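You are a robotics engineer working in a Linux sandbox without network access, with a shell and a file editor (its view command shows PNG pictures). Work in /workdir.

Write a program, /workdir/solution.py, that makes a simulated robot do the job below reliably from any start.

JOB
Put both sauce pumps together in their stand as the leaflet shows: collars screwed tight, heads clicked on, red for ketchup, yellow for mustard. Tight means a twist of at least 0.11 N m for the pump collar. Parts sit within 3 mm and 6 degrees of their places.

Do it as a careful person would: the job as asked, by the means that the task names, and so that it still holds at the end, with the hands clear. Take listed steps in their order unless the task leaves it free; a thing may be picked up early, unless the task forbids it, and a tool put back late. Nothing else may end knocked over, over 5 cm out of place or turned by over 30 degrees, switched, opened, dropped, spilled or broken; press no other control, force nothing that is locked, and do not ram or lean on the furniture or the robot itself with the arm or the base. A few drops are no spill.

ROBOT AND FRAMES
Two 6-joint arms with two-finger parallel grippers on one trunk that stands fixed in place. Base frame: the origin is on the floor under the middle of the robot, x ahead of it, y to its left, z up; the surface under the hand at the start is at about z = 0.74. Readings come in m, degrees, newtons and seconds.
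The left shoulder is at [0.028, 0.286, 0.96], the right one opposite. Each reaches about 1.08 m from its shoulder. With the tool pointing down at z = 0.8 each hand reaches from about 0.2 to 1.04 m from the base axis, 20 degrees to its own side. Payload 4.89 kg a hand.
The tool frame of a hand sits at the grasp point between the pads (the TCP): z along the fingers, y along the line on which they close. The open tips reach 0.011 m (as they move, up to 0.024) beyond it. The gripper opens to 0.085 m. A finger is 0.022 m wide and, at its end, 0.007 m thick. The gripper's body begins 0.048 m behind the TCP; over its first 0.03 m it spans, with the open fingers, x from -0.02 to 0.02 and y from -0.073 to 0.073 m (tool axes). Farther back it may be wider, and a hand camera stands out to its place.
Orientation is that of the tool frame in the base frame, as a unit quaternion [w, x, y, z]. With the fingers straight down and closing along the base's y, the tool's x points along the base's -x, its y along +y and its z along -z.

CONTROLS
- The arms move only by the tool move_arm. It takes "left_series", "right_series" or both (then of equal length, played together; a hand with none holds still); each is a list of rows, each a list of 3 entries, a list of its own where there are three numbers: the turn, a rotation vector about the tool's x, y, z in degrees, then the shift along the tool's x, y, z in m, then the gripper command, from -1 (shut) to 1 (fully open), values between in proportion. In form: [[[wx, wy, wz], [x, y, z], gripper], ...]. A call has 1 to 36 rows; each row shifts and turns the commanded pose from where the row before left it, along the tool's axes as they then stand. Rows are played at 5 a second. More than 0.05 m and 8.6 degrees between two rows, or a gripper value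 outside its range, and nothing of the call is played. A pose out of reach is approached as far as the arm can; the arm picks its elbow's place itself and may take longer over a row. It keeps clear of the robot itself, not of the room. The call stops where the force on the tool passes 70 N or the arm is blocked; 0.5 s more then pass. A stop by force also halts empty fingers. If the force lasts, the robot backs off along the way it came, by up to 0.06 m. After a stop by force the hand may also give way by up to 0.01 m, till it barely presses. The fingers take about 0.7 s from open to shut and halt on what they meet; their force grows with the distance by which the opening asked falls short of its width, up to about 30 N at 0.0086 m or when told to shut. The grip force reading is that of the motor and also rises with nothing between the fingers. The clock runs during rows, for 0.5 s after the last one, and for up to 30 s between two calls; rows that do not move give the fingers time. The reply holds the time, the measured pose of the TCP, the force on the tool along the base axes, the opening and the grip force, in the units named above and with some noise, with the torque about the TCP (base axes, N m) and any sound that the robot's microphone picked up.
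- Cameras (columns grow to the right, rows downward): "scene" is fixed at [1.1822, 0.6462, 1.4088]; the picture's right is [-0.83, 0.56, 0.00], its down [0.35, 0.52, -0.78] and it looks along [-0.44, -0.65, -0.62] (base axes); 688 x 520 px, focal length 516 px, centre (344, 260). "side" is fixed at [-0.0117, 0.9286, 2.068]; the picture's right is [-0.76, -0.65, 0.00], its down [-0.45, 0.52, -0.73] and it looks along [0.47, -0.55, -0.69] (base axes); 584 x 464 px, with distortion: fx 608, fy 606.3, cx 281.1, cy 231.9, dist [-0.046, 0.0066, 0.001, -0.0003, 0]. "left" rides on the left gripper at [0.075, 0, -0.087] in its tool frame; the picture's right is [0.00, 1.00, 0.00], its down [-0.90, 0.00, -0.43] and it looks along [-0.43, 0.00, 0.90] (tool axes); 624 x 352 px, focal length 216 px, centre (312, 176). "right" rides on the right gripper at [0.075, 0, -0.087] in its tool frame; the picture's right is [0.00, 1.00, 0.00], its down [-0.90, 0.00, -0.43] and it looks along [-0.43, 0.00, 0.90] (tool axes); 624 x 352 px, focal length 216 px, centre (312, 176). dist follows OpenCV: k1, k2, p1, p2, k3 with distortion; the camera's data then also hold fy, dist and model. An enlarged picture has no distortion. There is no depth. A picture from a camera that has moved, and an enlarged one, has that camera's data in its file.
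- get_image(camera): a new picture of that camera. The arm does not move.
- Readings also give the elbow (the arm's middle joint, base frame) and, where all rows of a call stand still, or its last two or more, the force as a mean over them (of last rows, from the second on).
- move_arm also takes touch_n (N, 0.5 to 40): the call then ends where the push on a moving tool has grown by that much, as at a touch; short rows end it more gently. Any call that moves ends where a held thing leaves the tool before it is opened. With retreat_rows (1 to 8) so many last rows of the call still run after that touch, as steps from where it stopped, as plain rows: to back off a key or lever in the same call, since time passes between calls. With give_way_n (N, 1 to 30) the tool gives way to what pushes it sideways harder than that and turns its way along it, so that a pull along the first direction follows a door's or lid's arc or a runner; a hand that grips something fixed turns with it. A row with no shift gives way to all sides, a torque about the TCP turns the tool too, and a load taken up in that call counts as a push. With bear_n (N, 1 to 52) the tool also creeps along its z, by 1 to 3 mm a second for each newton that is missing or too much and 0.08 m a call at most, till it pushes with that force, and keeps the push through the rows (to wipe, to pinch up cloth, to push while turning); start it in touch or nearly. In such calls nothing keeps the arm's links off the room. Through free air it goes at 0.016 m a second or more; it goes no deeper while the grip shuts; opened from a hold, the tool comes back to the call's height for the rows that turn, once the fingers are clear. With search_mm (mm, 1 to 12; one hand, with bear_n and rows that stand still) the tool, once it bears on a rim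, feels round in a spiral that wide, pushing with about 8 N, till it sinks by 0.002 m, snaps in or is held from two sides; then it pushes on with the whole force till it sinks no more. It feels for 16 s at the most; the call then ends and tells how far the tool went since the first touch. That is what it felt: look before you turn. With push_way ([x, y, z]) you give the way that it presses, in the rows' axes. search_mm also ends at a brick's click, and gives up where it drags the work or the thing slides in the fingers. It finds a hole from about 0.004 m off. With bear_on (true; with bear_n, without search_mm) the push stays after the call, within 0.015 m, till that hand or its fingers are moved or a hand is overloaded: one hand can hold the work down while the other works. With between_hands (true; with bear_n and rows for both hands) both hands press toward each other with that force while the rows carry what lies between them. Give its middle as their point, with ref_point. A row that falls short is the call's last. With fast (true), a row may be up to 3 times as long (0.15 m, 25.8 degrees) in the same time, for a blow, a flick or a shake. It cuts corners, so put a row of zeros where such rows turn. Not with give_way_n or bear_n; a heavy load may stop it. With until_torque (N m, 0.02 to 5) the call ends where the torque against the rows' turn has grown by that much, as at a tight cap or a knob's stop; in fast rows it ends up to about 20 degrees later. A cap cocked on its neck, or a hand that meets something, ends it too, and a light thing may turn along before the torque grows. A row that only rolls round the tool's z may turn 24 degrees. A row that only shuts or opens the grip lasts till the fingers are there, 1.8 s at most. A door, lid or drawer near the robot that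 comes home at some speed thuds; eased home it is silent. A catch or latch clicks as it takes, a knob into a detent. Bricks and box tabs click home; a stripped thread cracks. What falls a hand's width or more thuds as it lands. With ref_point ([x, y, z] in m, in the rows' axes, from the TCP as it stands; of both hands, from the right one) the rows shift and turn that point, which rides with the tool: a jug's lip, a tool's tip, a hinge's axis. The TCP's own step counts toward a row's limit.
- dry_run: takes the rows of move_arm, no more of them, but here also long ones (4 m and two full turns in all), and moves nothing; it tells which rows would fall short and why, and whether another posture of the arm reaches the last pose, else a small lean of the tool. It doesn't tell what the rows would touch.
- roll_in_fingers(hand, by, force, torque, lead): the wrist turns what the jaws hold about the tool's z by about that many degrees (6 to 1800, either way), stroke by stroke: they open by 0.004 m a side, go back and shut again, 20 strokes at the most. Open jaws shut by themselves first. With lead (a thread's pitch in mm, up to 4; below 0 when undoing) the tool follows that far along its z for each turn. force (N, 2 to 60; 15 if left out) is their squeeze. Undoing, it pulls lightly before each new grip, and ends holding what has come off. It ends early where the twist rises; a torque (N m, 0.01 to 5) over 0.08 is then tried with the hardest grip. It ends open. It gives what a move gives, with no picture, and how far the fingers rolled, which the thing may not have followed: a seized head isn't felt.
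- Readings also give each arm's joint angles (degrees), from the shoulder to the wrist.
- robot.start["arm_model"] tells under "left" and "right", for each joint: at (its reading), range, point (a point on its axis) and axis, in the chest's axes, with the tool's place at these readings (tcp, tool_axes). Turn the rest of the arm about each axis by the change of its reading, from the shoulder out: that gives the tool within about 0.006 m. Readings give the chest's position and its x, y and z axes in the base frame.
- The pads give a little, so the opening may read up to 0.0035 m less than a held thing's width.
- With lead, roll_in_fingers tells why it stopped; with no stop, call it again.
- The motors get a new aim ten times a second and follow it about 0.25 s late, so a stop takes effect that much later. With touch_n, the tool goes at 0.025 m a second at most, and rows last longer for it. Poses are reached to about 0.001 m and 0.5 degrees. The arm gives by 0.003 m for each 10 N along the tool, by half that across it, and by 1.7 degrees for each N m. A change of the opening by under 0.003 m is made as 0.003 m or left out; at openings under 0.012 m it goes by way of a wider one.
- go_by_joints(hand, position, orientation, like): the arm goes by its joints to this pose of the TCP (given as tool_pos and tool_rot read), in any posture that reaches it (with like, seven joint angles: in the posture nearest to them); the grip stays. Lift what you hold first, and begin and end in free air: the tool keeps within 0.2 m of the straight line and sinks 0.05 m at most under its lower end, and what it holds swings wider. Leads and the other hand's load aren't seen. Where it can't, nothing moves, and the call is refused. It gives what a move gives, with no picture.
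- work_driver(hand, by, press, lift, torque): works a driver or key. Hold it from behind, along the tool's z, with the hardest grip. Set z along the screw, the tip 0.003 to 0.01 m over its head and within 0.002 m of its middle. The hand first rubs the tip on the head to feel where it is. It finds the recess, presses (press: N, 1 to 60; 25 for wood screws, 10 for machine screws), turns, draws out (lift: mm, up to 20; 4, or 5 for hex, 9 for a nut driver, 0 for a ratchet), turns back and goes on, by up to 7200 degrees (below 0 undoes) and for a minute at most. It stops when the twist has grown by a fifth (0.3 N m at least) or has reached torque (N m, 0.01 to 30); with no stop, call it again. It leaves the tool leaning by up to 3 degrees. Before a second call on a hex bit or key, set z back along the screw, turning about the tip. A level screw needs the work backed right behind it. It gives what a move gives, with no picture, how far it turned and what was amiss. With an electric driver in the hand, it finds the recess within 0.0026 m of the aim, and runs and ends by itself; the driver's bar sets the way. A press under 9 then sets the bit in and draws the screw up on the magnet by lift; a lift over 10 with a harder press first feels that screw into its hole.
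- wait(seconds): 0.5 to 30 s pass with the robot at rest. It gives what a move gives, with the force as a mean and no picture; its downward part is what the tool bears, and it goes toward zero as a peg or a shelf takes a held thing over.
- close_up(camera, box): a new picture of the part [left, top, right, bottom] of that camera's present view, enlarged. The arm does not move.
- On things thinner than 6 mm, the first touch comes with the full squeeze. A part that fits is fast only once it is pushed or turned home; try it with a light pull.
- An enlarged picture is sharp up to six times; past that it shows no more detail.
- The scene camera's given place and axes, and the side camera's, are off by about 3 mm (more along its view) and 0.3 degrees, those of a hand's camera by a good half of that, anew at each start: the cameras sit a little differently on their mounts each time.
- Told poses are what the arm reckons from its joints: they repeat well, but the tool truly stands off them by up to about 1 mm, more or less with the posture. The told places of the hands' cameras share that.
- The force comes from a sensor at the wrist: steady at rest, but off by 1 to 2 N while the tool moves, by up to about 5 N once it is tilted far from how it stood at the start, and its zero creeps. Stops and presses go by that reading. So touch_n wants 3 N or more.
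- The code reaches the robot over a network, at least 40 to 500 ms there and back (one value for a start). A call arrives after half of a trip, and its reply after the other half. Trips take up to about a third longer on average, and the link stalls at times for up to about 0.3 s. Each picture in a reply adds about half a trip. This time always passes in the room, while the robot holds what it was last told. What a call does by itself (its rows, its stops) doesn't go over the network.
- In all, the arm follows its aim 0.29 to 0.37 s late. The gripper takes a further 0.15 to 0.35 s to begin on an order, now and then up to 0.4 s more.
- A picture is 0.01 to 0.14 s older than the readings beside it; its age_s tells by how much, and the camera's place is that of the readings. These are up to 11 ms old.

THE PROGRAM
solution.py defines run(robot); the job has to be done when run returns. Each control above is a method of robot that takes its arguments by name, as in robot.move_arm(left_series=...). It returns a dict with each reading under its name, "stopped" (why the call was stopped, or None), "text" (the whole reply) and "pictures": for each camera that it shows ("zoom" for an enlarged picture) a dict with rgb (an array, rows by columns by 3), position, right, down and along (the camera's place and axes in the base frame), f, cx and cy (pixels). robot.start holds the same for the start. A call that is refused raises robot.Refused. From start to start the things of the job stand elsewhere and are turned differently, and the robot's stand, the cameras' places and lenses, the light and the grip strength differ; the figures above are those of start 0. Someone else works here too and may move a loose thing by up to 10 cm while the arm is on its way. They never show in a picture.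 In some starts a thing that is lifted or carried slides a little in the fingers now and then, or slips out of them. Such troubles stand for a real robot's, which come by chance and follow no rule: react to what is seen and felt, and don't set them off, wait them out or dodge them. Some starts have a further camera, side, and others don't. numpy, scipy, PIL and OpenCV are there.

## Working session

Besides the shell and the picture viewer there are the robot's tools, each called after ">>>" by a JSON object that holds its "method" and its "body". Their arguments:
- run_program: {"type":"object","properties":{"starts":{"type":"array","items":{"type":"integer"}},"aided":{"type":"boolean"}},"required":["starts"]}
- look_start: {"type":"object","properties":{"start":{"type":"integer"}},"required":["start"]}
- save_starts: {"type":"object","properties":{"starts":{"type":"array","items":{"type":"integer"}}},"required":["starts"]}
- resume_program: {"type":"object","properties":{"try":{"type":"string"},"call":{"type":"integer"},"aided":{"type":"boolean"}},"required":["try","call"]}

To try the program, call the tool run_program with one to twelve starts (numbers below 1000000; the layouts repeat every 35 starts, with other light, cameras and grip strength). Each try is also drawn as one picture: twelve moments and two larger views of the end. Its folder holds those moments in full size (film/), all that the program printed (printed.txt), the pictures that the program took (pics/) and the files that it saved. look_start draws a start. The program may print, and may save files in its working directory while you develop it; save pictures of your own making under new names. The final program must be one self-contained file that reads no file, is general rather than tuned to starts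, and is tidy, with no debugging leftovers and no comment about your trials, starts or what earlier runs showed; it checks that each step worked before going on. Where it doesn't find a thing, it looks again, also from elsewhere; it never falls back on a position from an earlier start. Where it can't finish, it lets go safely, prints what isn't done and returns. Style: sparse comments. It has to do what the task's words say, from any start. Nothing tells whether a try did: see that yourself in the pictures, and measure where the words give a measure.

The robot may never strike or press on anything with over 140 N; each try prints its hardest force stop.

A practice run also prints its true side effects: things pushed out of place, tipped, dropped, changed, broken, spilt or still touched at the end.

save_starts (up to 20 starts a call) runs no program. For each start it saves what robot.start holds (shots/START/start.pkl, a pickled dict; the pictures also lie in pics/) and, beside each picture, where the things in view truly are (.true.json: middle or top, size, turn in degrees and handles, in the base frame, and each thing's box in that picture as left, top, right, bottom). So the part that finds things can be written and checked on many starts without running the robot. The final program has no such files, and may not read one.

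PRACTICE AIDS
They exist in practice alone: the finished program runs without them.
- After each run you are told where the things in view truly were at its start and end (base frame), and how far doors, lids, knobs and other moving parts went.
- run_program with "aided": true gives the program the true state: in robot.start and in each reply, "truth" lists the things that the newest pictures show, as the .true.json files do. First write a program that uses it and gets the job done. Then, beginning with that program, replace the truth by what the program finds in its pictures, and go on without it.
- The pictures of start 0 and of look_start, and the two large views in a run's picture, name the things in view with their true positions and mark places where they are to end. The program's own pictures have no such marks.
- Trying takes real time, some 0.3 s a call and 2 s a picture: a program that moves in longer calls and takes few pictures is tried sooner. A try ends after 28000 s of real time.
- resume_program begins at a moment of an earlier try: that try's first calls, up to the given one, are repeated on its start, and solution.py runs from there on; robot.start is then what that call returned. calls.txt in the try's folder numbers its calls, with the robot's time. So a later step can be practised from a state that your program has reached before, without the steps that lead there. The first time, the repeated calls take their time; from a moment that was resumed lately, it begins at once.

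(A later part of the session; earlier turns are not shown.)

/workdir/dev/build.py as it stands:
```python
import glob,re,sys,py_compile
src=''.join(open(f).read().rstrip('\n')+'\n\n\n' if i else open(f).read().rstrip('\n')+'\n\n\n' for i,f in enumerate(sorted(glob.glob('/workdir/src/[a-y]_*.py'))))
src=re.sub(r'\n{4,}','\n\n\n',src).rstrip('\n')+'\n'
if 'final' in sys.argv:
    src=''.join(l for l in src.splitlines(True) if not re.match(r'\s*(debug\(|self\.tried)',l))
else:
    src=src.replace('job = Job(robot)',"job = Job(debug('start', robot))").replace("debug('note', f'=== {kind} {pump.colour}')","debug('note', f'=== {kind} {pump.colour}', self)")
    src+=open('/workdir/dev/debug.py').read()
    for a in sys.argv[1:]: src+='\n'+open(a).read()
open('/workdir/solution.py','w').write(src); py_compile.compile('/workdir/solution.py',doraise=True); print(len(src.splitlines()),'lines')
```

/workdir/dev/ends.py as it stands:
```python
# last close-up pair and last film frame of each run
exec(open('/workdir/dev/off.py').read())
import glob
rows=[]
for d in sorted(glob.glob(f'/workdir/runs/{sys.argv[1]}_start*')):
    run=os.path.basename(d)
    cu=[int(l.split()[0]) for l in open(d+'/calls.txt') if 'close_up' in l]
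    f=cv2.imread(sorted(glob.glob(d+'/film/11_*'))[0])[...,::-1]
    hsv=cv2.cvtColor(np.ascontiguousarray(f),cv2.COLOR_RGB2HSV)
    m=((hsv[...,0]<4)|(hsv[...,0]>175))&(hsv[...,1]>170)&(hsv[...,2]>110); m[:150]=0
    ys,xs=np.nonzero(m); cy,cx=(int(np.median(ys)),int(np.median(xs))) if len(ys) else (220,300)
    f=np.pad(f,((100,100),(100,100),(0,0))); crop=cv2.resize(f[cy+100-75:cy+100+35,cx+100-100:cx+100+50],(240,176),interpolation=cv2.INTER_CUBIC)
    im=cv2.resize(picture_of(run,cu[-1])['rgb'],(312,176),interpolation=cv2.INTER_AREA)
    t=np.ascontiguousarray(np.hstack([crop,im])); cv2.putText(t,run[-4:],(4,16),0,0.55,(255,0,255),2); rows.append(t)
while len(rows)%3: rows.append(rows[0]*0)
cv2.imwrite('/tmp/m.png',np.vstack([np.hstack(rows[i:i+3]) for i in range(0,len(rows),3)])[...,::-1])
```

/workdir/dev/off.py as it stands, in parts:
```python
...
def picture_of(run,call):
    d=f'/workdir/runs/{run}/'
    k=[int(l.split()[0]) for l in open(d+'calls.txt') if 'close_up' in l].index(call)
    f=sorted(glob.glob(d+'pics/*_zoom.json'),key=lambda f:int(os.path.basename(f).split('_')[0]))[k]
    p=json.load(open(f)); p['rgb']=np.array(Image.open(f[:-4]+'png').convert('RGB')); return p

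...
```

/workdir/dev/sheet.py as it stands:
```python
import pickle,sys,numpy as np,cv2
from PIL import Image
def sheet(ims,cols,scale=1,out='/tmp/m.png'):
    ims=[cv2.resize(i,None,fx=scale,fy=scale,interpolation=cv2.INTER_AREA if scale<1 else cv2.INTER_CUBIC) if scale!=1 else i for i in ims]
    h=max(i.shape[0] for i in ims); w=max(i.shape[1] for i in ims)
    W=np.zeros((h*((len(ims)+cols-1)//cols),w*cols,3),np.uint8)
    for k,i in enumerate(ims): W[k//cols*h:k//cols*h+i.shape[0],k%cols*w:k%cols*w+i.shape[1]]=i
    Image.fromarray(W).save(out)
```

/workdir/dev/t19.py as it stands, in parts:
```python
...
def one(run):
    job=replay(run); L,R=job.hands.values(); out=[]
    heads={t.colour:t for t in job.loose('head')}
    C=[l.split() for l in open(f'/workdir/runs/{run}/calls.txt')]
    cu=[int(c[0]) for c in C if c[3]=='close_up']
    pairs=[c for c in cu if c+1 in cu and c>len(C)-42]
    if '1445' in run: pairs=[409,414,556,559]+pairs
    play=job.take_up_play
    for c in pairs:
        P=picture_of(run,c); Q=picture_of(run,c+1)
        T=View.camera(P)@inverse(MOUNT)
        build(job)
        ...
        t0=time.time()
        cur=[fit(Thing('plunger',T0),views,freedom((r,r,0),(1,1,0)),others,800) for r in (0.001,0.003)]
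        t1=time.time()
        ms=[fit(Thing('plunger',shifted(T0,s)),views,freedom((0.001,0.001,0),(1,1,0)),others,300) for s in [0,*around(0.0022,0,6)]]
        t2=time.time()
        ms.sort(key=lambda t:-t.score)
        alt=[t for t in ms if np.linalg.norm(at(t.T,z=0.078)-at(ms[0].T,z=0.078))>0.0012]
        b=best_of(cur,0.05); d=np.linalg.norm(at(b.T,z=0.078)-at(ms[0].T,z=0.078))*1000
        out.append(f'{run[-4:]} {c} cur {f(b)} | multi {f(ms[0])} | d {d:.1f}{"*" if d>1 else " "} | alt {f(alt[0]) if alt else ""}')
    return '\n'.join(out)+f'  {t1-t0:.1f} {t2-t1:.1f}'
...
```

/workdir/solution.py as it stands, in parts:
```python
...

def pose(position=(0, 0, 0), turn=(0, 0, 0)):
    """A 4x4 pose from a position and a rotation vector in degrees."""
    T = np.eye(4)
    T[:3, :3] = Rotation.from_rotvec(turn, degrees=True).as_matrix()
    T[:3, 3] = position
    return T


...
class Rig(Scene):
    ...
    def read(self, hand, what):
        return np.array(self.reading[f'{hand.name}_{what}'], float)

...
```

>>> {"method": "run_program", "body": {"starts": [1448,1449,1450,1451,1452,1453,1454,1455,1456,1457,1458,1459]}}

```text
start 1448: the program ran to its end; ended at 1048 s after 451 calls; force stops 0; side effects: none; picture: runs/057_start1448/film.png
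truly, at the start (base frame, m): sauce pump stand middle [0.66, -0.063, 0.765], turned 97.0 degrees; sauce jar middle [0.952, 0.355, 0.788], turned -85.0 degrees; steel jar cover middle [0.88, 0.175, 0.759], turned -90.0 degrees; pump barrel middle [0.925, 0.262, 0.801], turned 167.0 degrees; valve ball middle [0.712, 0.188, 0.756], turned 100.0 degrees; pump spring middle [0.629, 0.113, 0.75], turned 92.0 degrees; pump plunger middle [0.666, 0.216, 0.787], turned -32.0 degrees; sauce jar middle [0.915, -0.456, 0.79], turned -72.0 degrees; steel jar cover middle [0.871, -0.257, 0.759], turned -86.0 degrees; pump barrel middle [0.675, -0.379, 0.801], turned -6.0 degrees; valve ball middle [0.721, -0.29, 0.756], turned 116.0 degrees; pump spring middle [0.899, -0.36, 0.773], turned 47.0 degrees; pump plunger middle [0.821, -0.418, 0.787], turned 43.0 degrees; pump collar middle [0.763, 0.114, 0.756], turned 50.0 degrees; red pump head middle [0.787, 0.355, 0.761], turned 38.0 degrees; pump collar middle [0.645, -0.288, 0.754], turned 2.0 degrees
truly, at the end (base frame, m): sauce pump stand middle [0.66, -0.063, 0.765], turned 97.0 degrees; sauce jar middle [0.669, -0.122, 0.79], turned -164.0 degrees; steel jar cover middle [0.669, -0.122, 0.838], turned -145.0 degrees; pump barrel middle [0.669, -0.122, 0.817], turned 121.0 degrees; valve ball middle [0.669, -0.122, 0.777], turned 47.0 degrees; pump spring middle [0.669, -0.122, 0.812], turned -149.0 degrees; pump plunger middle [0.67, -0.122, 0.876], turned -65.0 degrees; sauce jar middle [0.652, -0.003, 0.79], turned -59.0 degrees; steel jar cover middle [0.652, -0.003, 0.838], turned 4.0 degrees; pump barrel middle [0.652, -0.002, 0.817], turned 0.0 degrees; valve ball middle [0.652, -0.003, 0.777], turned -129.0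 degrees; pump spring middle [0.652, -0.002, 0.812], turned 18.0 degrees; pump plunger middle [0.653, -0.002, 0.876], turned 149.0 degrees; pump collar middle [0.669, -0.122, 0.867], turned -30.0 degrees; red pump head middle [0.687, -0.121, 0.916], turned 97.0 degrees; pump collar middle [0.652, -0.002, 0.867], turned -110.0 degrees
Mishap: the spring has slipped out.
Mishap: the plunger has slipped out.
Both pumps are assembled.

start 1449: the program ran to its end; ended at 858 s after 385 calls; force stops 0; side effects: none; picture: runs/057_start1449/film.png
truly, at the start (base frame, m): sauce pump stand middle [0.763, 0.097, 0.765], turned -91.0 degrees; sauce jar middle [0.901, 0.479, 0.79], turned 0.0 degrees; steel jar cover middle [0.88, 0.325, 0.759], turned -90.0 degrees; pump barrel middle [0.714, 0.37, 0.801], turned 22.0 degrees; valve ball middle [0.718, 0.429, 0.756], turned -155.0 degrees; pump spring middle [0.774, 0.28, 0.773], turned 125.0 degrees; pump plunger middle [0.807, 0.41, 0.787], turned 152.0 degrees; sauce jar middle [0.89, -0.297, 0.79], turned 9.0 degrees; steel jar cover middle [0.887, -0.101, 0.759], turned 85.0 degrees; pump barrel middle [0.774, -0.326, 0.793], turned -15.0 degrees; valve ball middle [0.698, -0.078, 0.756], turned -78.0 degrees; pump spring middle [0.628, -0.114, 0.75], turned 82.0 degrees; pump plunger middle [0.72, -0.21, 0.787], turned -74.0 degrees; pump collar middle [0.665, 0.261, 0.754], turned 155.0 degrees; red pump head middle [0.755, 0.53, 0.754], turned 175.0 degrees; pump collar middle [0.756, -0.067, 0.756], turned 96.0 degrees
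truly, at the end (base frame, m): sauce pump stand middle [0.763, 0.097, 0.765], turned -91.0 degrees; sauce jar middle [0.766, 0.158, 0.79], turned -72.0 degrees; steel jar cover middle [0.766, 0.157, 0.838], turned -118.0 degrees; pump barrel middle [0.765, 0.157, 0.817], turned 20.0 degrees; valve ball middle [0.765, 0.157, 0.777], turned 177.0 degrees; pump spring middle [0.765, 0.157, 0.812], turned -121.0 degrees; pump plunger middle [0.766, 0.156, 0.876], turned 81.0 degrees; sauce jar middle [0.762, 0.037, 0.79], turned 100.0 degrees; steel jar cover middle [0.762, 0.037, 0.838], turned 56.0 degrees; pump barrel middle [0.762, 0.037, 0.817], turned 1.0 degrees; valve ball middle [0.761, 0.036, 0.777], turned -24.0 degrees; pump spring middle [0.762, 0.036, 0.812], turned -63.0 degrees; pump plunger middle [0.761, 0.036, 0.876], turned 2.0 degrees; pump collar middle [0.765, 0.157, 0.867], turned -150.0 degrees; red pump head middle [0.749, 0.156, 0.916], turned -91.0 degrees; pump collar middle [0.762, 0.037, 0.867], turned 180.0 degrees
Both pumps are assembled.

start 1450: the program ran to its end; ended at 927 s after 408 calls; force stops 0; side effects: none; picture: runs/057_start1450/film.png
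truly, at the start (base frame, m): sauce pump stand middle [0.775, 0.091, 0.765], turned -89.0 degrees; sauce jar middle [0.901, 0.467, 0.79], turned 5.0 degrees; steel jar cover middle [0.88, 0.325, 0.759], turned -90.0 degrees; pump barrel middle [0.714, 0.384, 0.801], turned 160.0 degrees; valve ball middle [0.806, 0.503, 0.756], turned -36.0 degrees; pump spring middle [0.626, 0.354, 0.75], turned -101.0 degrees; pump plunger middle [0.699, 0.205, 0.748], turned 5.0 degrees; sauce jar middle [0.9, -0.322, 0.789], turned -98.0 degrees; steel jar cover middle [0.911, -0.179, 0.759], turned -103.0 degrees; pump barrel middle [0.822, -0.358, 0.758], turned -151.0 degrees; valve ball middle [0.796, -0.075, 0.756], turned 109.0 degrees; pump spring middle [0.901, -0.086, 0.773], turned -70.0 degrees; pump plunger middle [0.674, -0.154, 0.787], turned -14.0 degrees; pump collar middle [0.768, 0.281, 0.756], turned 12.0 degrees; red pump head middle [0.662, 0.47, 0.759], turned 16.0 degrees; pump collar middle [0.656, -0.083, 0.756], turned -113.0 degrees
truly, at the end (base frame, m): sauce pump stand middle [0.775, 0.091, 0.765], turned -89.0 degrees; sauce jar middle [0.775, 0.151, 0.79], turned -71.0 degrees; steel jar cover middle [0.776, 0.151, 0.838], turned -88.0 degrees; pump barrel middle [0.775, 0.151, 0.817], turned -163.0 degrees; valve ball middle [0.775, 0.152, 0.777], turned -63.0 degrees; pump spring middle [0.775, 0.152, 0.812], turned 61.0 degrees; pump plunger middle [0.775, 0.152, 0.876], turned -59.0 degrees; sauce jar middle [0.777, 0.03, 0.79], turned 1.0 degrees; steel jar cover middle [0.776, 0.031, 0.838], turned -133.0 degrees; pump barrel middle [0.777, 0.031, 0.817], turned -93.0 degrees; valve ball middle [0.777, 0.031, 0.777], turned 51.0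 degrees; pump spring middle [0.777, 0.031, 0.812], turned -72.0 degrees; pump plunger middle [0.777, 0.031, 0.876], turned -39.0 degrees; pump collar middle [0.775, 0.151, 0.867], turned -47.0 degrees; red pump head middle [0.759, 0.153, 0.916], turned -89.0 degrees; pump collar middle [0.777, 0.031, 0.867], turned -19.0 degrees
Both pumps are assembled.

start 1451: the program ran to its end; ended at 1163 s after 489 calls; force stops 0; side effects: none; picture: runs/057_start1451/film.png
truly, at the start (base frame, m): sauce pump stand middle [0.669, 0.011, 0.765], turned -78.0 degrees; sauce jar middle [0.948, 0.349, 0.789], turned -115.0 degrees; steel jar cover middle [0.88, 0.225, 0.759], turned -90.0 degrees; pump barrel middle [0.662, 0.455, 0.758], turned 42.0 degrees; valve ball middle [0.7, 0.176, 0.756], turned 41.0 degrees; pump spring middle [0.808, 0.437, 0.75], turned 12.0 degrees; pump plunger middle [0.809, 0.208, 0.787], turned 50.0 degrees; sauce jar middle [0.915, -0.377, 0.79], turned -10.0 degrees; steel jar cover middle [0.881, -0.226, 0.759], turned -91.0 degrees; pump barrel middle [0.793, -0.459, 0.758], turned 177.0 degrees; valve ball middle [0.808, -0.319, 0.756], turned 85.0 degrees; pump spring middle [0.775, -0.165, 0.773], turned -76.0 degrees; pump plunger middle [0.646, -0.111, 0.754], turned -2.0 degrees; pump collar middle [0.718, 0.241, 0.756], turned 159.0 degrees; red pump head middle [0.693, 0.355, 0.759], turned -90.0 degrees; pump collar middle [0.65, -0.279, 0.755], turned -19.0 degrees
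truly, at the end (base frame, m): sauce pump stand middle [0.669, 0.011, 0.765], turned -78.0 degrees; sauce jar middle [0.658, 0.069, 0.79], turned -168.0 degrees; steel jar cover middle [0.659, 0.069, 0.838], turned -165.0 degrees; pump barrel middle [0.658, 0.069, 0.817], turned 88.0 degrees; valve ball middle [0.658, 0.069, 0.777], turned 88.0 degrees; pump spring middle [0.658, 0.069, 0.812], turned -63.0 degrees; pump plunger middle [0.658, 0.068, 0.876], turned 21.0 degrees; sauce jar middle [0.681, -0.05, 0.79], turned 94.0 degrees; steel jar cover middle [0.681, -0.049, 0.838], turned 37.0 degrees; pump barrel middle [0.682, -0.048, 0.817], turned -104.0 degrees; valve ball middle [0.682, -0.048, 0.777], turned 177.0 degrees; pump spring middle [0.682, -0.048, 0.812], turned -72.0 degrees; pump plunger middle [0.682, -0.048, 0.876], turned -26.0 degrees; pump collar middle [0.658, 0.069, 0.867], turned 121.0 degrees; red pump head middle [0.642, 0.064, 0.916], turned -78.0 degrees; pump collar middle [0.682, -0.048, 0.867], turned 4.0 degrees
Mishap: the cover has slipped out.
Mishap: the cover has slipped out.
Both pumps are assembled.

start 1452: the program ran to its end; ended at 1061 s after 448 calls; force stops 0; side effects: none; picture: runs/057_start1452/film.png
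truly, at the start (base frame, m): sauce pump stand middle [0.78, -0.1, 0.765], turned -90.0 degrees; sauce jar middle [0.879, 0.279, 0.79], turned 99.0 degrees; steel jar cover middle [0.88, 0.125, 0.759], turned -90.0 degrees; pump barrel middle [0.775, 0.26, 0.801], turned -90.0 degrees; valve ball middle [0.803, 0.111, 0.756], turned 56.0 degrees; pump spring middle [0.646, 0.053, 0.765], turned 138.0 degrees; pump plunger middle [0.714, 0.138, 0.787], turned 124.0 degrees; sauce jar middle [0.912, -0.52, 0.789], turned -41.0 degrees; steel jar cover middle [0.88, -0.325, 0.759], turned -90.0 degrees; pump barrel middle [0.775, -0.46, 0.801], turned -90.0 degrees; valve ball middle [0.802, -0.327, 0.756], turned -32.0 degrees; pump spring middle [0.721, -0.249, 0.765], turned -169.0 degrees; pump plunger middle [0.735, -0.294, 0.787], turned 118.0 degrees; pump collar middle [0.71, 0.08, 0.756], turned -1.0 degrees; red pump head middle [0.652, 0.305, 0.759], turned -145.0 degrees; pump collar middle [0.677, -0.332, 0.756], turned 107.0 degrees
truly, at the end (base frame, m): sauce pump stand middle [0.78, -0.1, 0.765], turned -90.0 degrees; sauce jar middle [0.781, -0.04, 0.79], turned 24.0 degrees; steel jar cover middle [0.781, -0.04, 0.838], turned -90.0 degrees; pump barrel middle [0.781, -0.039, 0.817], turned -1.0 degrees; valve ball middle [0.781, -0.039, 0.777], turned 40.0 degrees; pump spring middle [0.781, -0.039, 0.812], turned -138.0 degrees; pump plunger middle [0.781, -0.038, 0.876], turned 47.0 degrees; sauce jar middle [0.781, -0.159, 0.79], turned 54.0 degrees; steel jar cover middle [0.78, -0.159, 0.838], turned 47.0 degrees; pump barrel middle [0.78, -0.16, 0.817], turned -103.0 degrees; valve ball middle [0.78, -0.16, 0.777], turned 160.0 degrees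; pump spring middle [0.78, -0.16, 0.812], turned -90.0 degrees; pump plunger middle [0.78, -0.159, 0.876], turned 119.0 degrees; pump collar middle [0.781, -0.039, 0.867], turned 33.0 degrees; red pump head middle [0.764, -0.038, 0.916], turned -91.0 degrees; pump collar middle [0.78, -0.16, 0.867], turned 56.0 degrees
Mishap: the cover has slipped out.
Both pumps are assembled.

start 1453: the program ran to its end; ended at 895 s after 409 calls; force stops 0; side effects: none; picture: runs/057_start1453/film.png
truly, at the start (base frame, m): sauce pump stand middle [0.689, -0.004, 0.765], turned -104.0 degrees; sauce jar middle [0.927, 0.393, 0.79], turned 3.0 degrees; steel jar cover middle [0.88, 0.225, 0.759], turned -90.0 degrees; pump barrel middle [0.838, 0.356, 0.801], turned 29.0 degrees; valve ball middle [0.727, 0.179, 0.756], turned -117.0 degrees; pump spring middle [0.771, 0.253, 0.773], turned -44.0 degrees; pump plunger middle [0.664, 0.18, 0.787], turned -172.0 degrees; sauce jar middle [0.954, -0.373, 0.788], turned 159.0 degrees; steel jar cover middle [0.88, -0.225, 0.759], turned -90.0 degrees; pump barrel middle [0.704, -0.292, 0.801], turned -116.0 degrees; valve ball middle [0.81, -0.18, 0.756], turned 9.0 degrees; pump spring middle [0.799, -0.438, 0.75], turned 180.0 degrees; pump plunger middle [0.693, -0.233, 0.787], turned 118.0 degrees; pump collar middle [0.7, 0.28, 0.756], turned -90.0 degrees; red pump head middle [0.651, 0.369, 0.759], turned -127.0 degrees; pump collar middle [0.751, -0.182, 0.756], turned -49.0 degrees
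truly, at the end (base frame, m): sauce pump stand middle [0.689, -0.004, 0.765], turned -104.0 degrees; sauce jar middle [0.704, 0.055, 0.79], turned -87.0 degrees; steel jar cover middle [0.704, 0.055, 0.838], turned -164.0 degrees; pump barrel middle [0.703, 0.054, 0.817], turned 16.0 degrees; valve ball middle [0.703, 0.054, 0.777], turned -144.0 degrees; pump spring middle [0.703, 0.054, 0.812], turned -42.0 degrees; pump plunger middle [0.704, 0.054, 0.876], turned 157.0 degrees; sauce jar middle [0.675, -0.062, 0.79], turned -70.0 degrees; steel jar cover middle [0.675, -0.062, 0.838], turned -120.0 degrees; pump barrel middle [0.674, -0.062, 0.817], turned -136.0 degrees; valve ball middle [0.674, -0.062, 0.777], turned 23.0 degrees; pump spring middle [0.674, -0.062, 0.812], turned 59.0 degrees; pump plunger middle [0.674, -0.062, 0.876], turned -152.0 degrees; pump collar middle [0.703, 0.054, 0.867], turned -110.0 degrees; red pump head middle [0.688, 0.059, 0.916], turned -104.0 degrees; pump collar middle [0.674, -0.062, 0.867], turned -12.0 degrees
Mishap: the jar could not be taken.
Both pumps are assembled.

start 1454: the program ran to its end; ended at 924 s after 436 calls; force stops 0; side effects: none; picture: runs/057_start1454/film.png
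truly, at the start (base frame, m): sauce pump stand middle [0.752, 0.016, 0.765], turned -84.0 degrees; sauce jar middle [0.891, 0.418, 0.789], turned 38.0 degrees; steel jar cover middle [0.88, 0.225, 0.759], turned -90.0 degrees; pump barrel middle [0.75, 0.46, 0.758], turned -118.0 degrees; valve ball middle [0.807, 0.216, 0.756], turned 32.0 degrees; pump spring middle [0.87, 0.312, 0.773], turned 106.0 degrees; pump plunger middle [0.772, 0.321, 0.787], turned 105.0 degrees; sauce jar middle [0.896, -0.358, 0.79], turned 178.0 degrees; steel jar cover middle [0.88, -0.225, 0.759], turned -90.0 degrees; pump barrel middle [0.566, -0.145, 0.758], turned 40.0 degrees; valve ball middle [0.753, -0.316, 0.756], turned -50.0 degrees; pump spring middle [0.729, -0.209, 0.773], turned -177.0 degrees; pump plunger middle [0.707, -0.42, 0.779], turned -147.0 degrees; pump collar middle [0.727, 0.27, 0.756], turned -15.0 degrees; red pump head middle [0.695, 0.343, 0.759], turned 89.0 degrees; pump collar middle [0.644, -0.229, 0.754], turned 172.0 degrees
truly, at the end (base frame, m): sauce pump stand middle [0.752, 0.016, 0.765], turned -84.0 degrees; sauce jar middle [0.746, 0.075, 0.79], turned -45.0 degrees; steel jar cover middle [0.746, 0.075, 0.838], turned -105.0 degrees; pump barrel middle [0.746, 0.075, 0.817], turned 179.0 degrees; valve ball middle [0.747, 0.076, 0.777], turned 33.0 degrees; pump spring middle [0.747, 0.075, 0.812], turned 80.0 degrees; pump plunger middle [0.747, 0.075, 0.876], turned 91.0 degrees; sauce jar middle [0.757, -0.043, 0.79], turned -76.0 degrees; steel jar cover middle [0.758, -0.043, 0.838], turned -74.0 degrees; pump barrel middle [0.758, -0.045, 0.817], turned -107.0 degrees; pump spring middle [0.757, -0.044, 0.812], turned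 175.0 degrees; pump plunger middle [0.757, -0.044, 0.876], turned -100.0 degrees; pump collar middle [0.746, 0.075, 0.867], turned -11.0 degrees; red pump head middle [0.731, 0.073, 0.916], turned -84.0 degrees; pump collar middle [0.758, -0.045, 0.867], turned 178.0 degrees; yellow pump head middle [0.74, -0.045, 0.915], turned -84.0 degrees
Mishap: the head has slipped out.
Both pumps are assembled.

start 1455: the program ran to its end; ended at 967 s after 416 calls; force stops 0; side effects: none; picture: runs/057_start1455/film.png
truly, at the start (base frame, m): sauce pump stand middle [0.675, -0.006, 0.765], turned -91.0 degrees; sauce jar middle [0.95, 0.398, 0.789], turned -42.0 degrees; steel jar cover middle [0.88, 0.225, 0.759], turned -90.0 degrees; pump barrel middle [0.777, 0.397, 0.801], turned -66.0 degrees; valve ball middle [0.762, 0.248, 0.756], turned 15.0 degrees; pump spring middle [0.775, 0.215, 0.773], turned -90.0 degrees; pump plunger middle [0.616, 0.195, 0.779], turned 152.0 degrees; sauce jar middle [0.888, -0.359, 0.79], turned -19.0 degrees; steel jar cover middle [0.88, -0.225, 0.759], turned -90.0 degrees; pump barrel middle [0.775, -0.36, 0.801], turned -90.0 degrees; valve ball middle [0.723, -0.217, 0.756], turned 107.0 degrees; pump spring middle [0.687, -0.276, 0.773], turned -151.0 degrees; pump plunger middle [0.678, -0.233, 0.787], turned 121.0 degrees; pump collar middle [0.756, 0.156, 0.754], turned -5.0 degrees; red pump head middle [0.678, 0.356, 0.759], turned -1.0 degrees; pump collar middle [0.791, -0.156, 0.755], turned -8.0 degrees
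truly, at the end (base frame, m): sauce pump stand middle [0.675, -0.006, 0.765], turned -91.0 degrees; sauce jar middle [0.677, 0.054, 0.79], turned -108.0 degrees; steel jar cover middle [0.677, 0.053, 0.838], turned -165.0 degrees; pump barrel middle [0.676, 0.054, 0.817], turned -61.0 degrees; valve ball middle [0.677, 0.054, 0.777], turned 74.0 degrees; pump spring middle [0.676, 0.053, 0.812], turned -107.0 degrees; pump plunger middle [0.677, 0.053, 0.876], turned 164.0 degrees; sauce jar middle [0.675, -0.066, 0.79], turned 86.0 degrees; steel jar cover middle [0.675, -0.067, 0.838], turned -105.0 degrees; pump barrel middle [0.676, -0.066, 0.817], turned -76.0 degrees; valve ball middle [0.676, -0.067, 0.777], turned 138.0 degrees; pump spring middle [0.676, -0.066, 0.812], turned -107.0 degrees; pump plunger middle [0.676, -0.067, 0.876], turned 105.0 degrees; pump collar middle [0.676, 0.054, 0.867], turned 60.0 degrees; red pump head middle [0.66, 0.053, 0.915], turned -90.0 degrees; pump collar middle [0.676, -0.066, 0.867], turned 99.0 degrees
Mishap: the collar is not where it was.
Both pumps are assembled.

start 1456: the program ran to its end; ended at 908 s after 411 calls; force stops 0; side effects: none; picture: runs/057_start1456/film.png
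truly, at the start (base frame, m): sauce pump stand middle [0.761, 0.052, 0.765], turned -90.0 degrees; sauce jar middle [0.953, 0.428, 0.788], turned 31.0 degrees; steel jar cover middle [0.88, 0.275, 0.759], turned -90.0 degrees; pump barrel middle [0.775, 0.41, 0.801], turned -90.0 degrees; valve ball middle [0.657, 0.296, 0.756], turned 123.0 degrees; pump spring middle [0.781, 0.503, 0.75], turned -2.0 degrees; pump plunger middle [0.718, 0.269, 0.787], turned 96.0 degrees; sauce jar middle [0.947, -0.315, 0.789], turned -46.0 degrees; steel jar cover middle [0.88, -0.175, 0.759], turned -90.0 degrees; pump barrel middle [0.842, -0.415, 0.758], turned 113.0 degrees; valve ball middle [0.704, -0.295, 0.756], turned 110.0 degrees; pump spring middle [0.811, -0.252, 0.773], turned -4.0 degrees; pump plunger middle [0.739, -0.118, 0.787], turned -145.0 degrees; pump collar middle [0.656, 0.225, 0.755], turned 76.0 degrees; red pump head middle [0.725, 0.332, 0.759], turned -37.0 degrees; pump collar middle [0.646, -0.131, 0.754], turned 25.0 degrees
truly, at the end (base frame, m): sauce pump stand middle [0.761, 0.052, 0.765], turned -90.0 degrees; sauce jar middle [0.761, 0.112, 0.79], turned -37.0 degrees; steel jar cover middle [0.761, 0.112, 0.838], turned -135.0 degrees; pump barrel middle [0.76, 0.112, 0.817], turned -103.0 degrees; valve ball middle [0.761, 0.111, 0.777], turned 102.0 degrees; pump spring middle [0.76, 0.111, 0.812], turned -152.0 degrees; pump plunger middle [0.76, 0.111, 0.876], turned -24.0 degrees; sauce jar middle [0.762, -0.008, 0.79], turned 91.0 degrees; steel jar cover middle [0.762, -0.008, 0.838], turned -105.0 degrees; pump barrel middle [0.761, -0.009, 0.817], turned -177.0 degrees; pump spring middle [0.76, -0.009, 0.812], turned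 -3.0 degrees; pump plunger middle [0.76, -0.009, 0.876], turned -146.0 degrees; pump collar middle [0.76, 0.112, 0.867], turned 56.0 degrees; red pump head middle [0.742, 0.11, 0.915], turned -89.0 degrees; pump collar middle [0.761, -0.009, 0.867], turned 24.0 degrees; yellow pump head middle [0.742, -0.009, 0.915], turned -89.0 degrees
Mishap: the jar is not where it was.
Both pumps are assembled.

start 1457: the program ran to its end; ended at 1133 s after 419 calls; force stops 0; side effects: none; picture: runs/057_start1457/film.png
truly, at the start (base frame, m): sauce pump stand middle [0.669, 0.002, 0.765], turned 97.0 degrees; sauce jar middle [0.926, 0.416, 0.79], turned -121.0 degrees; steel jar cover middle [0.88, 0.225, 0.759], turned -90.0 degrees; pump barrel middle [0.603, 0.42, 0.758], turned -96.0 degrees; valve ball middle [0.778, 0.25, 0.756], turned -151.0 degrees; pump spring middle [0.663, 0.332, 0.773], turned 166.0 degrees; pump plunger middle [0.835, 0.3, 0.787], turned 125.0 degrees; sauce jar middle [0.921, -0.418, 0.789], turned 69.0 degrees; steel jar cover middle [0.88, -0.225, 0.759], turned -90.0 degrees; pump barrel middle [0.679, -0.356, 0.801], turned -107.0 degrees; valve ball middle [0.664, -0.217, 0.756], turned 165.0 degrees; pump spring middle [0.795, -0.404, 0.773], turned -139.0 degrees; pump plunger middle [0.783, -0.172, 0.787], turned 156.0 degrees; pump collar middle [0.726, 0.261, 0.756], turned -163.0 degrees; red pump head middle [0.631, 0.23, 0.754], turned -84.0 degrees; pump collar middle [0.718, -0.186, 0.756], turned -80.0 degrees
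truly, at the end (base frame, m): sauce pump stand middle [0.669, 0.002, 0.765], turned 97.0 degrees; sauce jar middle [0.677, -0.059, 0.79], turned 147.0 degrees; steel jar cover middle [0.677, -0.058, 0.838], turned -91.0 degrees; pump barrel middle [0.677, -0.058, 0.817], turned 64.0 degrees; valve ball middle [0.677, -0.058, 0.777], turned 61.0 degrees; pump spring middle [0.677, -0.058, 0.812], turned -166.0 degrees; pump plunger middle [0.677, -0.058, 0.876], turned 111.0 degrees; sauce jar middle [0.662, 0.06, 0.79], turned -156.0 degrees; steel jar cover middle [0.661, 0.061, 0.838], turned -106.0 degrees; pump barrel middle [0.662, 0.061, 0.817], turned -88.0 degrees; valve ball middle [0.662, 0.061, 0.777], turned 25.0 degrees; pump spring middle [0.662, 0.061, 0.812], turned -157.0 degrees; pump plunger middle [0.662, 0.062, 0.876], turned 115.0 degrees; pump collar middle [0.677, -0.058, 0.867], turned 125.0 degrees; red pump head middle [0.694, -0.057, 0.916], turned 98.0 degrees; pump collar middle [0.662, 0.061, 0.867], turned -166.0 degrees
Both pumps are assembled.

start 1458: the program ran to its end; ended at 894 s after 382 calls; force stops 0; side effects: none; picture: runs/057_start1458/film.png
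truly, at the start (base frame, m): sauce pump stand middle [0.767, 0.055, 0.765], turned -87.0 degrees; sauce jar middle [0.878, 0.447, 0.79], turned 84.0 degrees; steel jar cover middle [0.88, 0.275, 0.759], turned -90.0 degrees; pump barrel middle [0.692, 0.328, 0.801], turned -134.0 degrees; valve ball middle [0.764, 0.312, 0.756], turned 126.0 degrees; pump spring middle [0.711, 0.486, 0.75], turned -168.0 degrees; pump plunger middle [0.799, 0.253, 0.787], turned 165.0 degrees; sauce jar middle [0.88, -0.29, 0.79], turned -90.0 degrees; steel jar cover middle [0.85, -0.148, 0.759], turned 112.0 degrees; pump barrel middle [0.751, -0.185, 0.801], turned -5.0 degrees; valve ball middle [0.882, -0.368, 0.748], turned 58.0 degrees; pump spring middle [0.739, -0.236, 0.773], turned 171.0 degrees; pump plunger middle [0.662, -0.196, 0.787], turned 92.0 degrees; pump collar middle [0.705, 0.217, 0.756], turned 180.0 degrees; red pump head middle [0.719, 0.397, 0.759], turned -85.0 degrees; pump collar middle [0.68, -0.261, 0.756], turned 2.0 degrees
truly, at the end (base frame, m): sauce pump stand middle [0.767, 0.055, 0.765], turned -87.0 degrees; sauce jar middle [0.763, 0.116, 0.79], turned -6.0 degrees; steel jar cover middle [0.764, 0.116, 0.838], turned -105.0 degrees; pump barrel middle [0.764, 0.116, 0.817], turned -164.0 degrees; valve ball middle [0.763, 0.115, 0.777], turned -143.0 degrees; pump spring middle [0.764, 0.115, 0.812], turned 12.0 degrees; pump plunger middle [0.764, 0.115, 0.876], turned 47.0 degrees; sauce jar middle [0.77, -0.005, 0.79], turned 44.0 degrees; steel jar cover middle [0.77, -0.005, 0.838], turned 97.0 degrees; pump barrel middle [0.771, -0.005, 0.817], turned -15.0 degrees; valve ball middle [0.77, -0.006, 0.777], turned 163.0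 degrees; pump spring middle [0.771, -0.006, 0.812], turned 123.0 degrees; pump plunger middle [0.771, -0.006, 0.876], turned 106.0 degrees; pump collar middle [0.764, 0.116, 0.867], turned -143.0 degrees; red pump head middle [0.748, 0.113, 0.916], turned -87.0 degrees; pump collar middle [0.771, -0.005, 0.867], turned 159.0 degrees
Both pumps are assembled.

start 1459: the program ran to its end; ended at 1022 s after 476 calls; force stops 0; side effects: none; picture: runs/057_start1459/film.png
truly, at the start (base frame, m): sauce pump stand middle [0.712, 0.116, 0.765], turned -92.0 degrees; sauce jar middle [0.895, 0.527, 0.788], turned -68.0 degrees; steel jar cover middle [0.88, 0.325, 0.759], turned -90.0 degrees; pump barrel middle [0.727, 0.341, 0.801], turned 16.0 degrees; valve ball middle [0.724, 0.402, 0.756], turned 70.0 degrees; pump spring middle [0.912, 0.398, 0.773], turned 93.0 degrees; pump plunger middle [0.735, 0.275, 0.787], turned 32.0 degrees; sauce jar middle [0.927, -0.315, 0.788], turned 22.0 degrees; steel jar cover middle [0.879, -0.116, 0.759], turned -89.0 degrees; pump barrel middle [0.627, -0.294, 0.758], turned 162.0 degrees; valve ball middle [0.873, -0.218, 0.756], turned -36.0 degrees; pump spring middle [0.737, -0.109, 0.773], turned 107.0 degrees; pump plunger middle [0.806, -0.102, 0.787], turned -56.0 degrees; pump collar middle [0.668, 0.376, 0.756], turned -94.0 degrees; red pump head middle [0.697, 0.489, 0.759], turned -169.0 degrees; pump collar middle [0.701, -0.311, 0.754], turned 36.0 degrees
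truly, at the end (base frame, m): sauce pump stand middle [0.712, 0.116, 0.765], turned -92.0 degrees; sauce jar middle [0.713, 0.175, 0.79], turned -150.0 degrees; steel jar cover middle [0.713, 0.175, 0.838], turned -149.0 degrees; pump barrel middle [0.714, 0.175, 0.817], turned -31.0 degrees; valve ball middle [0.714, 0.175, 0.777], turned 42.0 degrees; pump spring middle [0.714, 0.175, 0.812], turned 87.0 degrees; pump plunger middle [0.713, 0.174, 0.876], turned -27.0 degrees; sauce jar middle [0.709, 0.055, 0.79], turned 120.0 degrees; steel jar cover middle [0.709, 0.055, 0.838], turned 1.0 degrees; pump barrel middle [0.709, 0.056, 0.817], turned -27.0 degrees; valve ball middle [0.709, 0.056, 0.777], turned -42.0 degrees; pump spring middle [0.709, 0.055, 0.812], turned 175.0 degrees; pump plunger middle [0.708, 0.055, 0.876], turned -7.0 degrees; pump collar middle [0.714, 0.175, 0.867], turned -86.0 degrees; red pump head middle [0.697, 0.175, 0.916], turned -93.0 degrees; pump collar middle [0.709, 0.056, 0.867], turned -165.0 degrees
Mishap: the cover could not be taken.
Mishap: the head could not be lined up as it was held.
Both pumps are assembled.
```

```bash
cd /workdir && export OMP_NUM_THREADS=1 && python3 dev/build.py >/dev/null; python3 dev/ends.py 057; cp /tmp/m.png /tmp/ends.png
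cat > dev/bores.py <<'EOF'
exec(open('/workdir/dev/off.py').read())
rows=[]
for arg in sys.argv[1:]:
    run,x,y=arg.split(','); ims=[]
    cu=[int(l.split()[0]) for l in open(f'/workdir/runs/{run}/calls.txt') if 'close_up' in l]
    for c in cu:
        p=picture_of(run,c)
        if p['along'][2]<-0.85 and np.hypot(p['position'][0]-float(x),p['position'][1]-float(y))<0.008:
            im=cv2.resize(p['rgb'],(390,220),interpolation=cv2.INTER_AREA); cv2.putText(im,f'{run[-4:]} {c}',(4,16),0,0.55,(255,0,255),2); rows.append(im)
while len(rows)%4: rows.append(rows[0]*0)
cv2.imwrite('/tmp/m.png',np.vstack([np.hstack(rows[i:i+4]) for i in range(0,len(rows),4)])[...,::-1])
EOF
python3 dev/bores.py 057_start1454,0.758,-0.044 057_start1456,0.761,-0.009; python3 dev/build.py final; diff solution.py bak/solution_057.py && echo same
```

```text
2203 lines
same
```

View /tmp/ends.png

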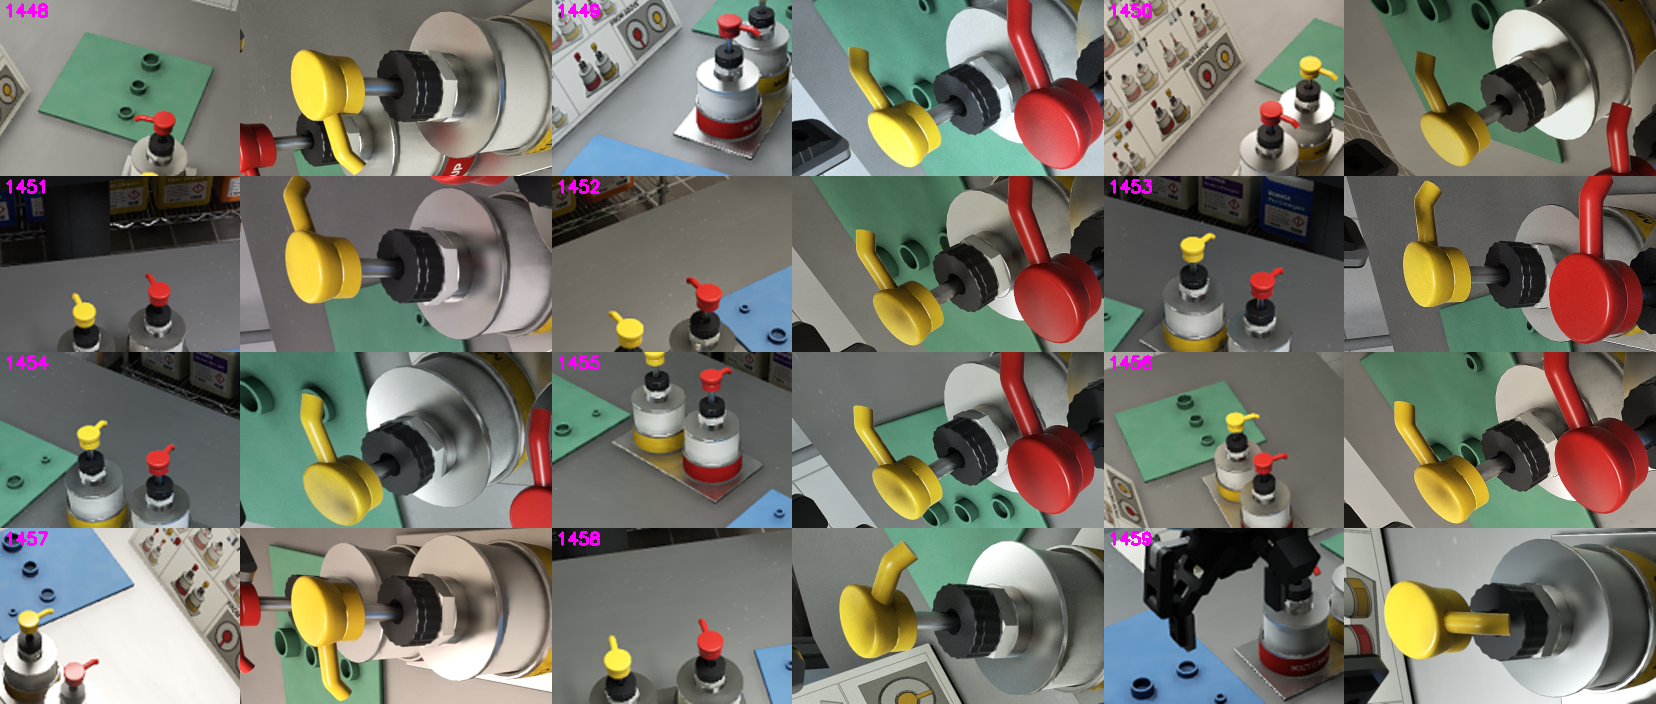

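View /tmp/m.png

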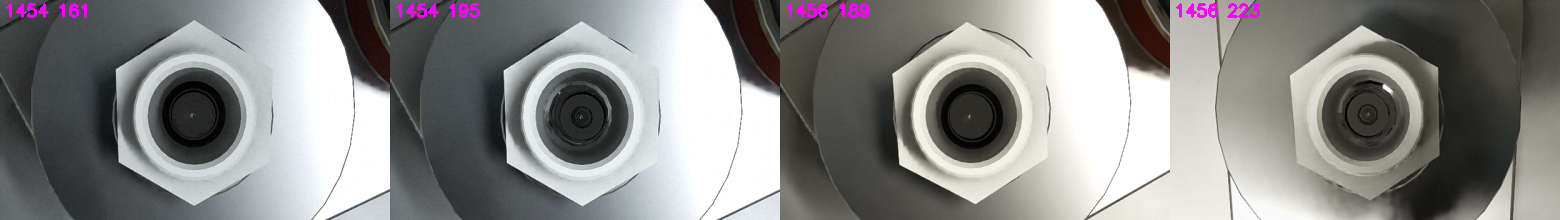

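```bash
cd /workdir && python3 - <<'EOF'
import cv2
im=cv2.imread('runs/057_start1459/film.png'); cv2.imwrite('/tmp/m.png',im[600:])
EOF
tail -4 runs/057_start1459/calls.txt; grep -n "def park" -A10 src/g_rig.py; grep -n "PARK" src/*.py | head
```

```text
473 1014.1 s close_up
474 1014.3 s close_up
475 1018.8 s move_arm
476 1022.4 s move_arm
116:    def park(self, hand):
117-        goal = frame((0.5, 0.42 * SIDE[hand.name], 1.06), -UP, -EX)
118-        if not close(hand.aim, goal, 0.01, 5):
119-            self.go(hand, goal, make_room=False)
120-
121-    def pixels(self, hand, points):
122-        local, lens = apply(inverse(self.tool(hand) @ MOUNT), points), self.lenses[hand.name]
123-        return np.clip(lens.centre + lens.f * local[:, :2] / np.maximum(local[:, 2:], 0.02), 0, lens.size)
124-
125-    def enlarge(self, hand, middle, share):
126-        """A new picture of that share of the hand camera's width, round a pixel."""
```

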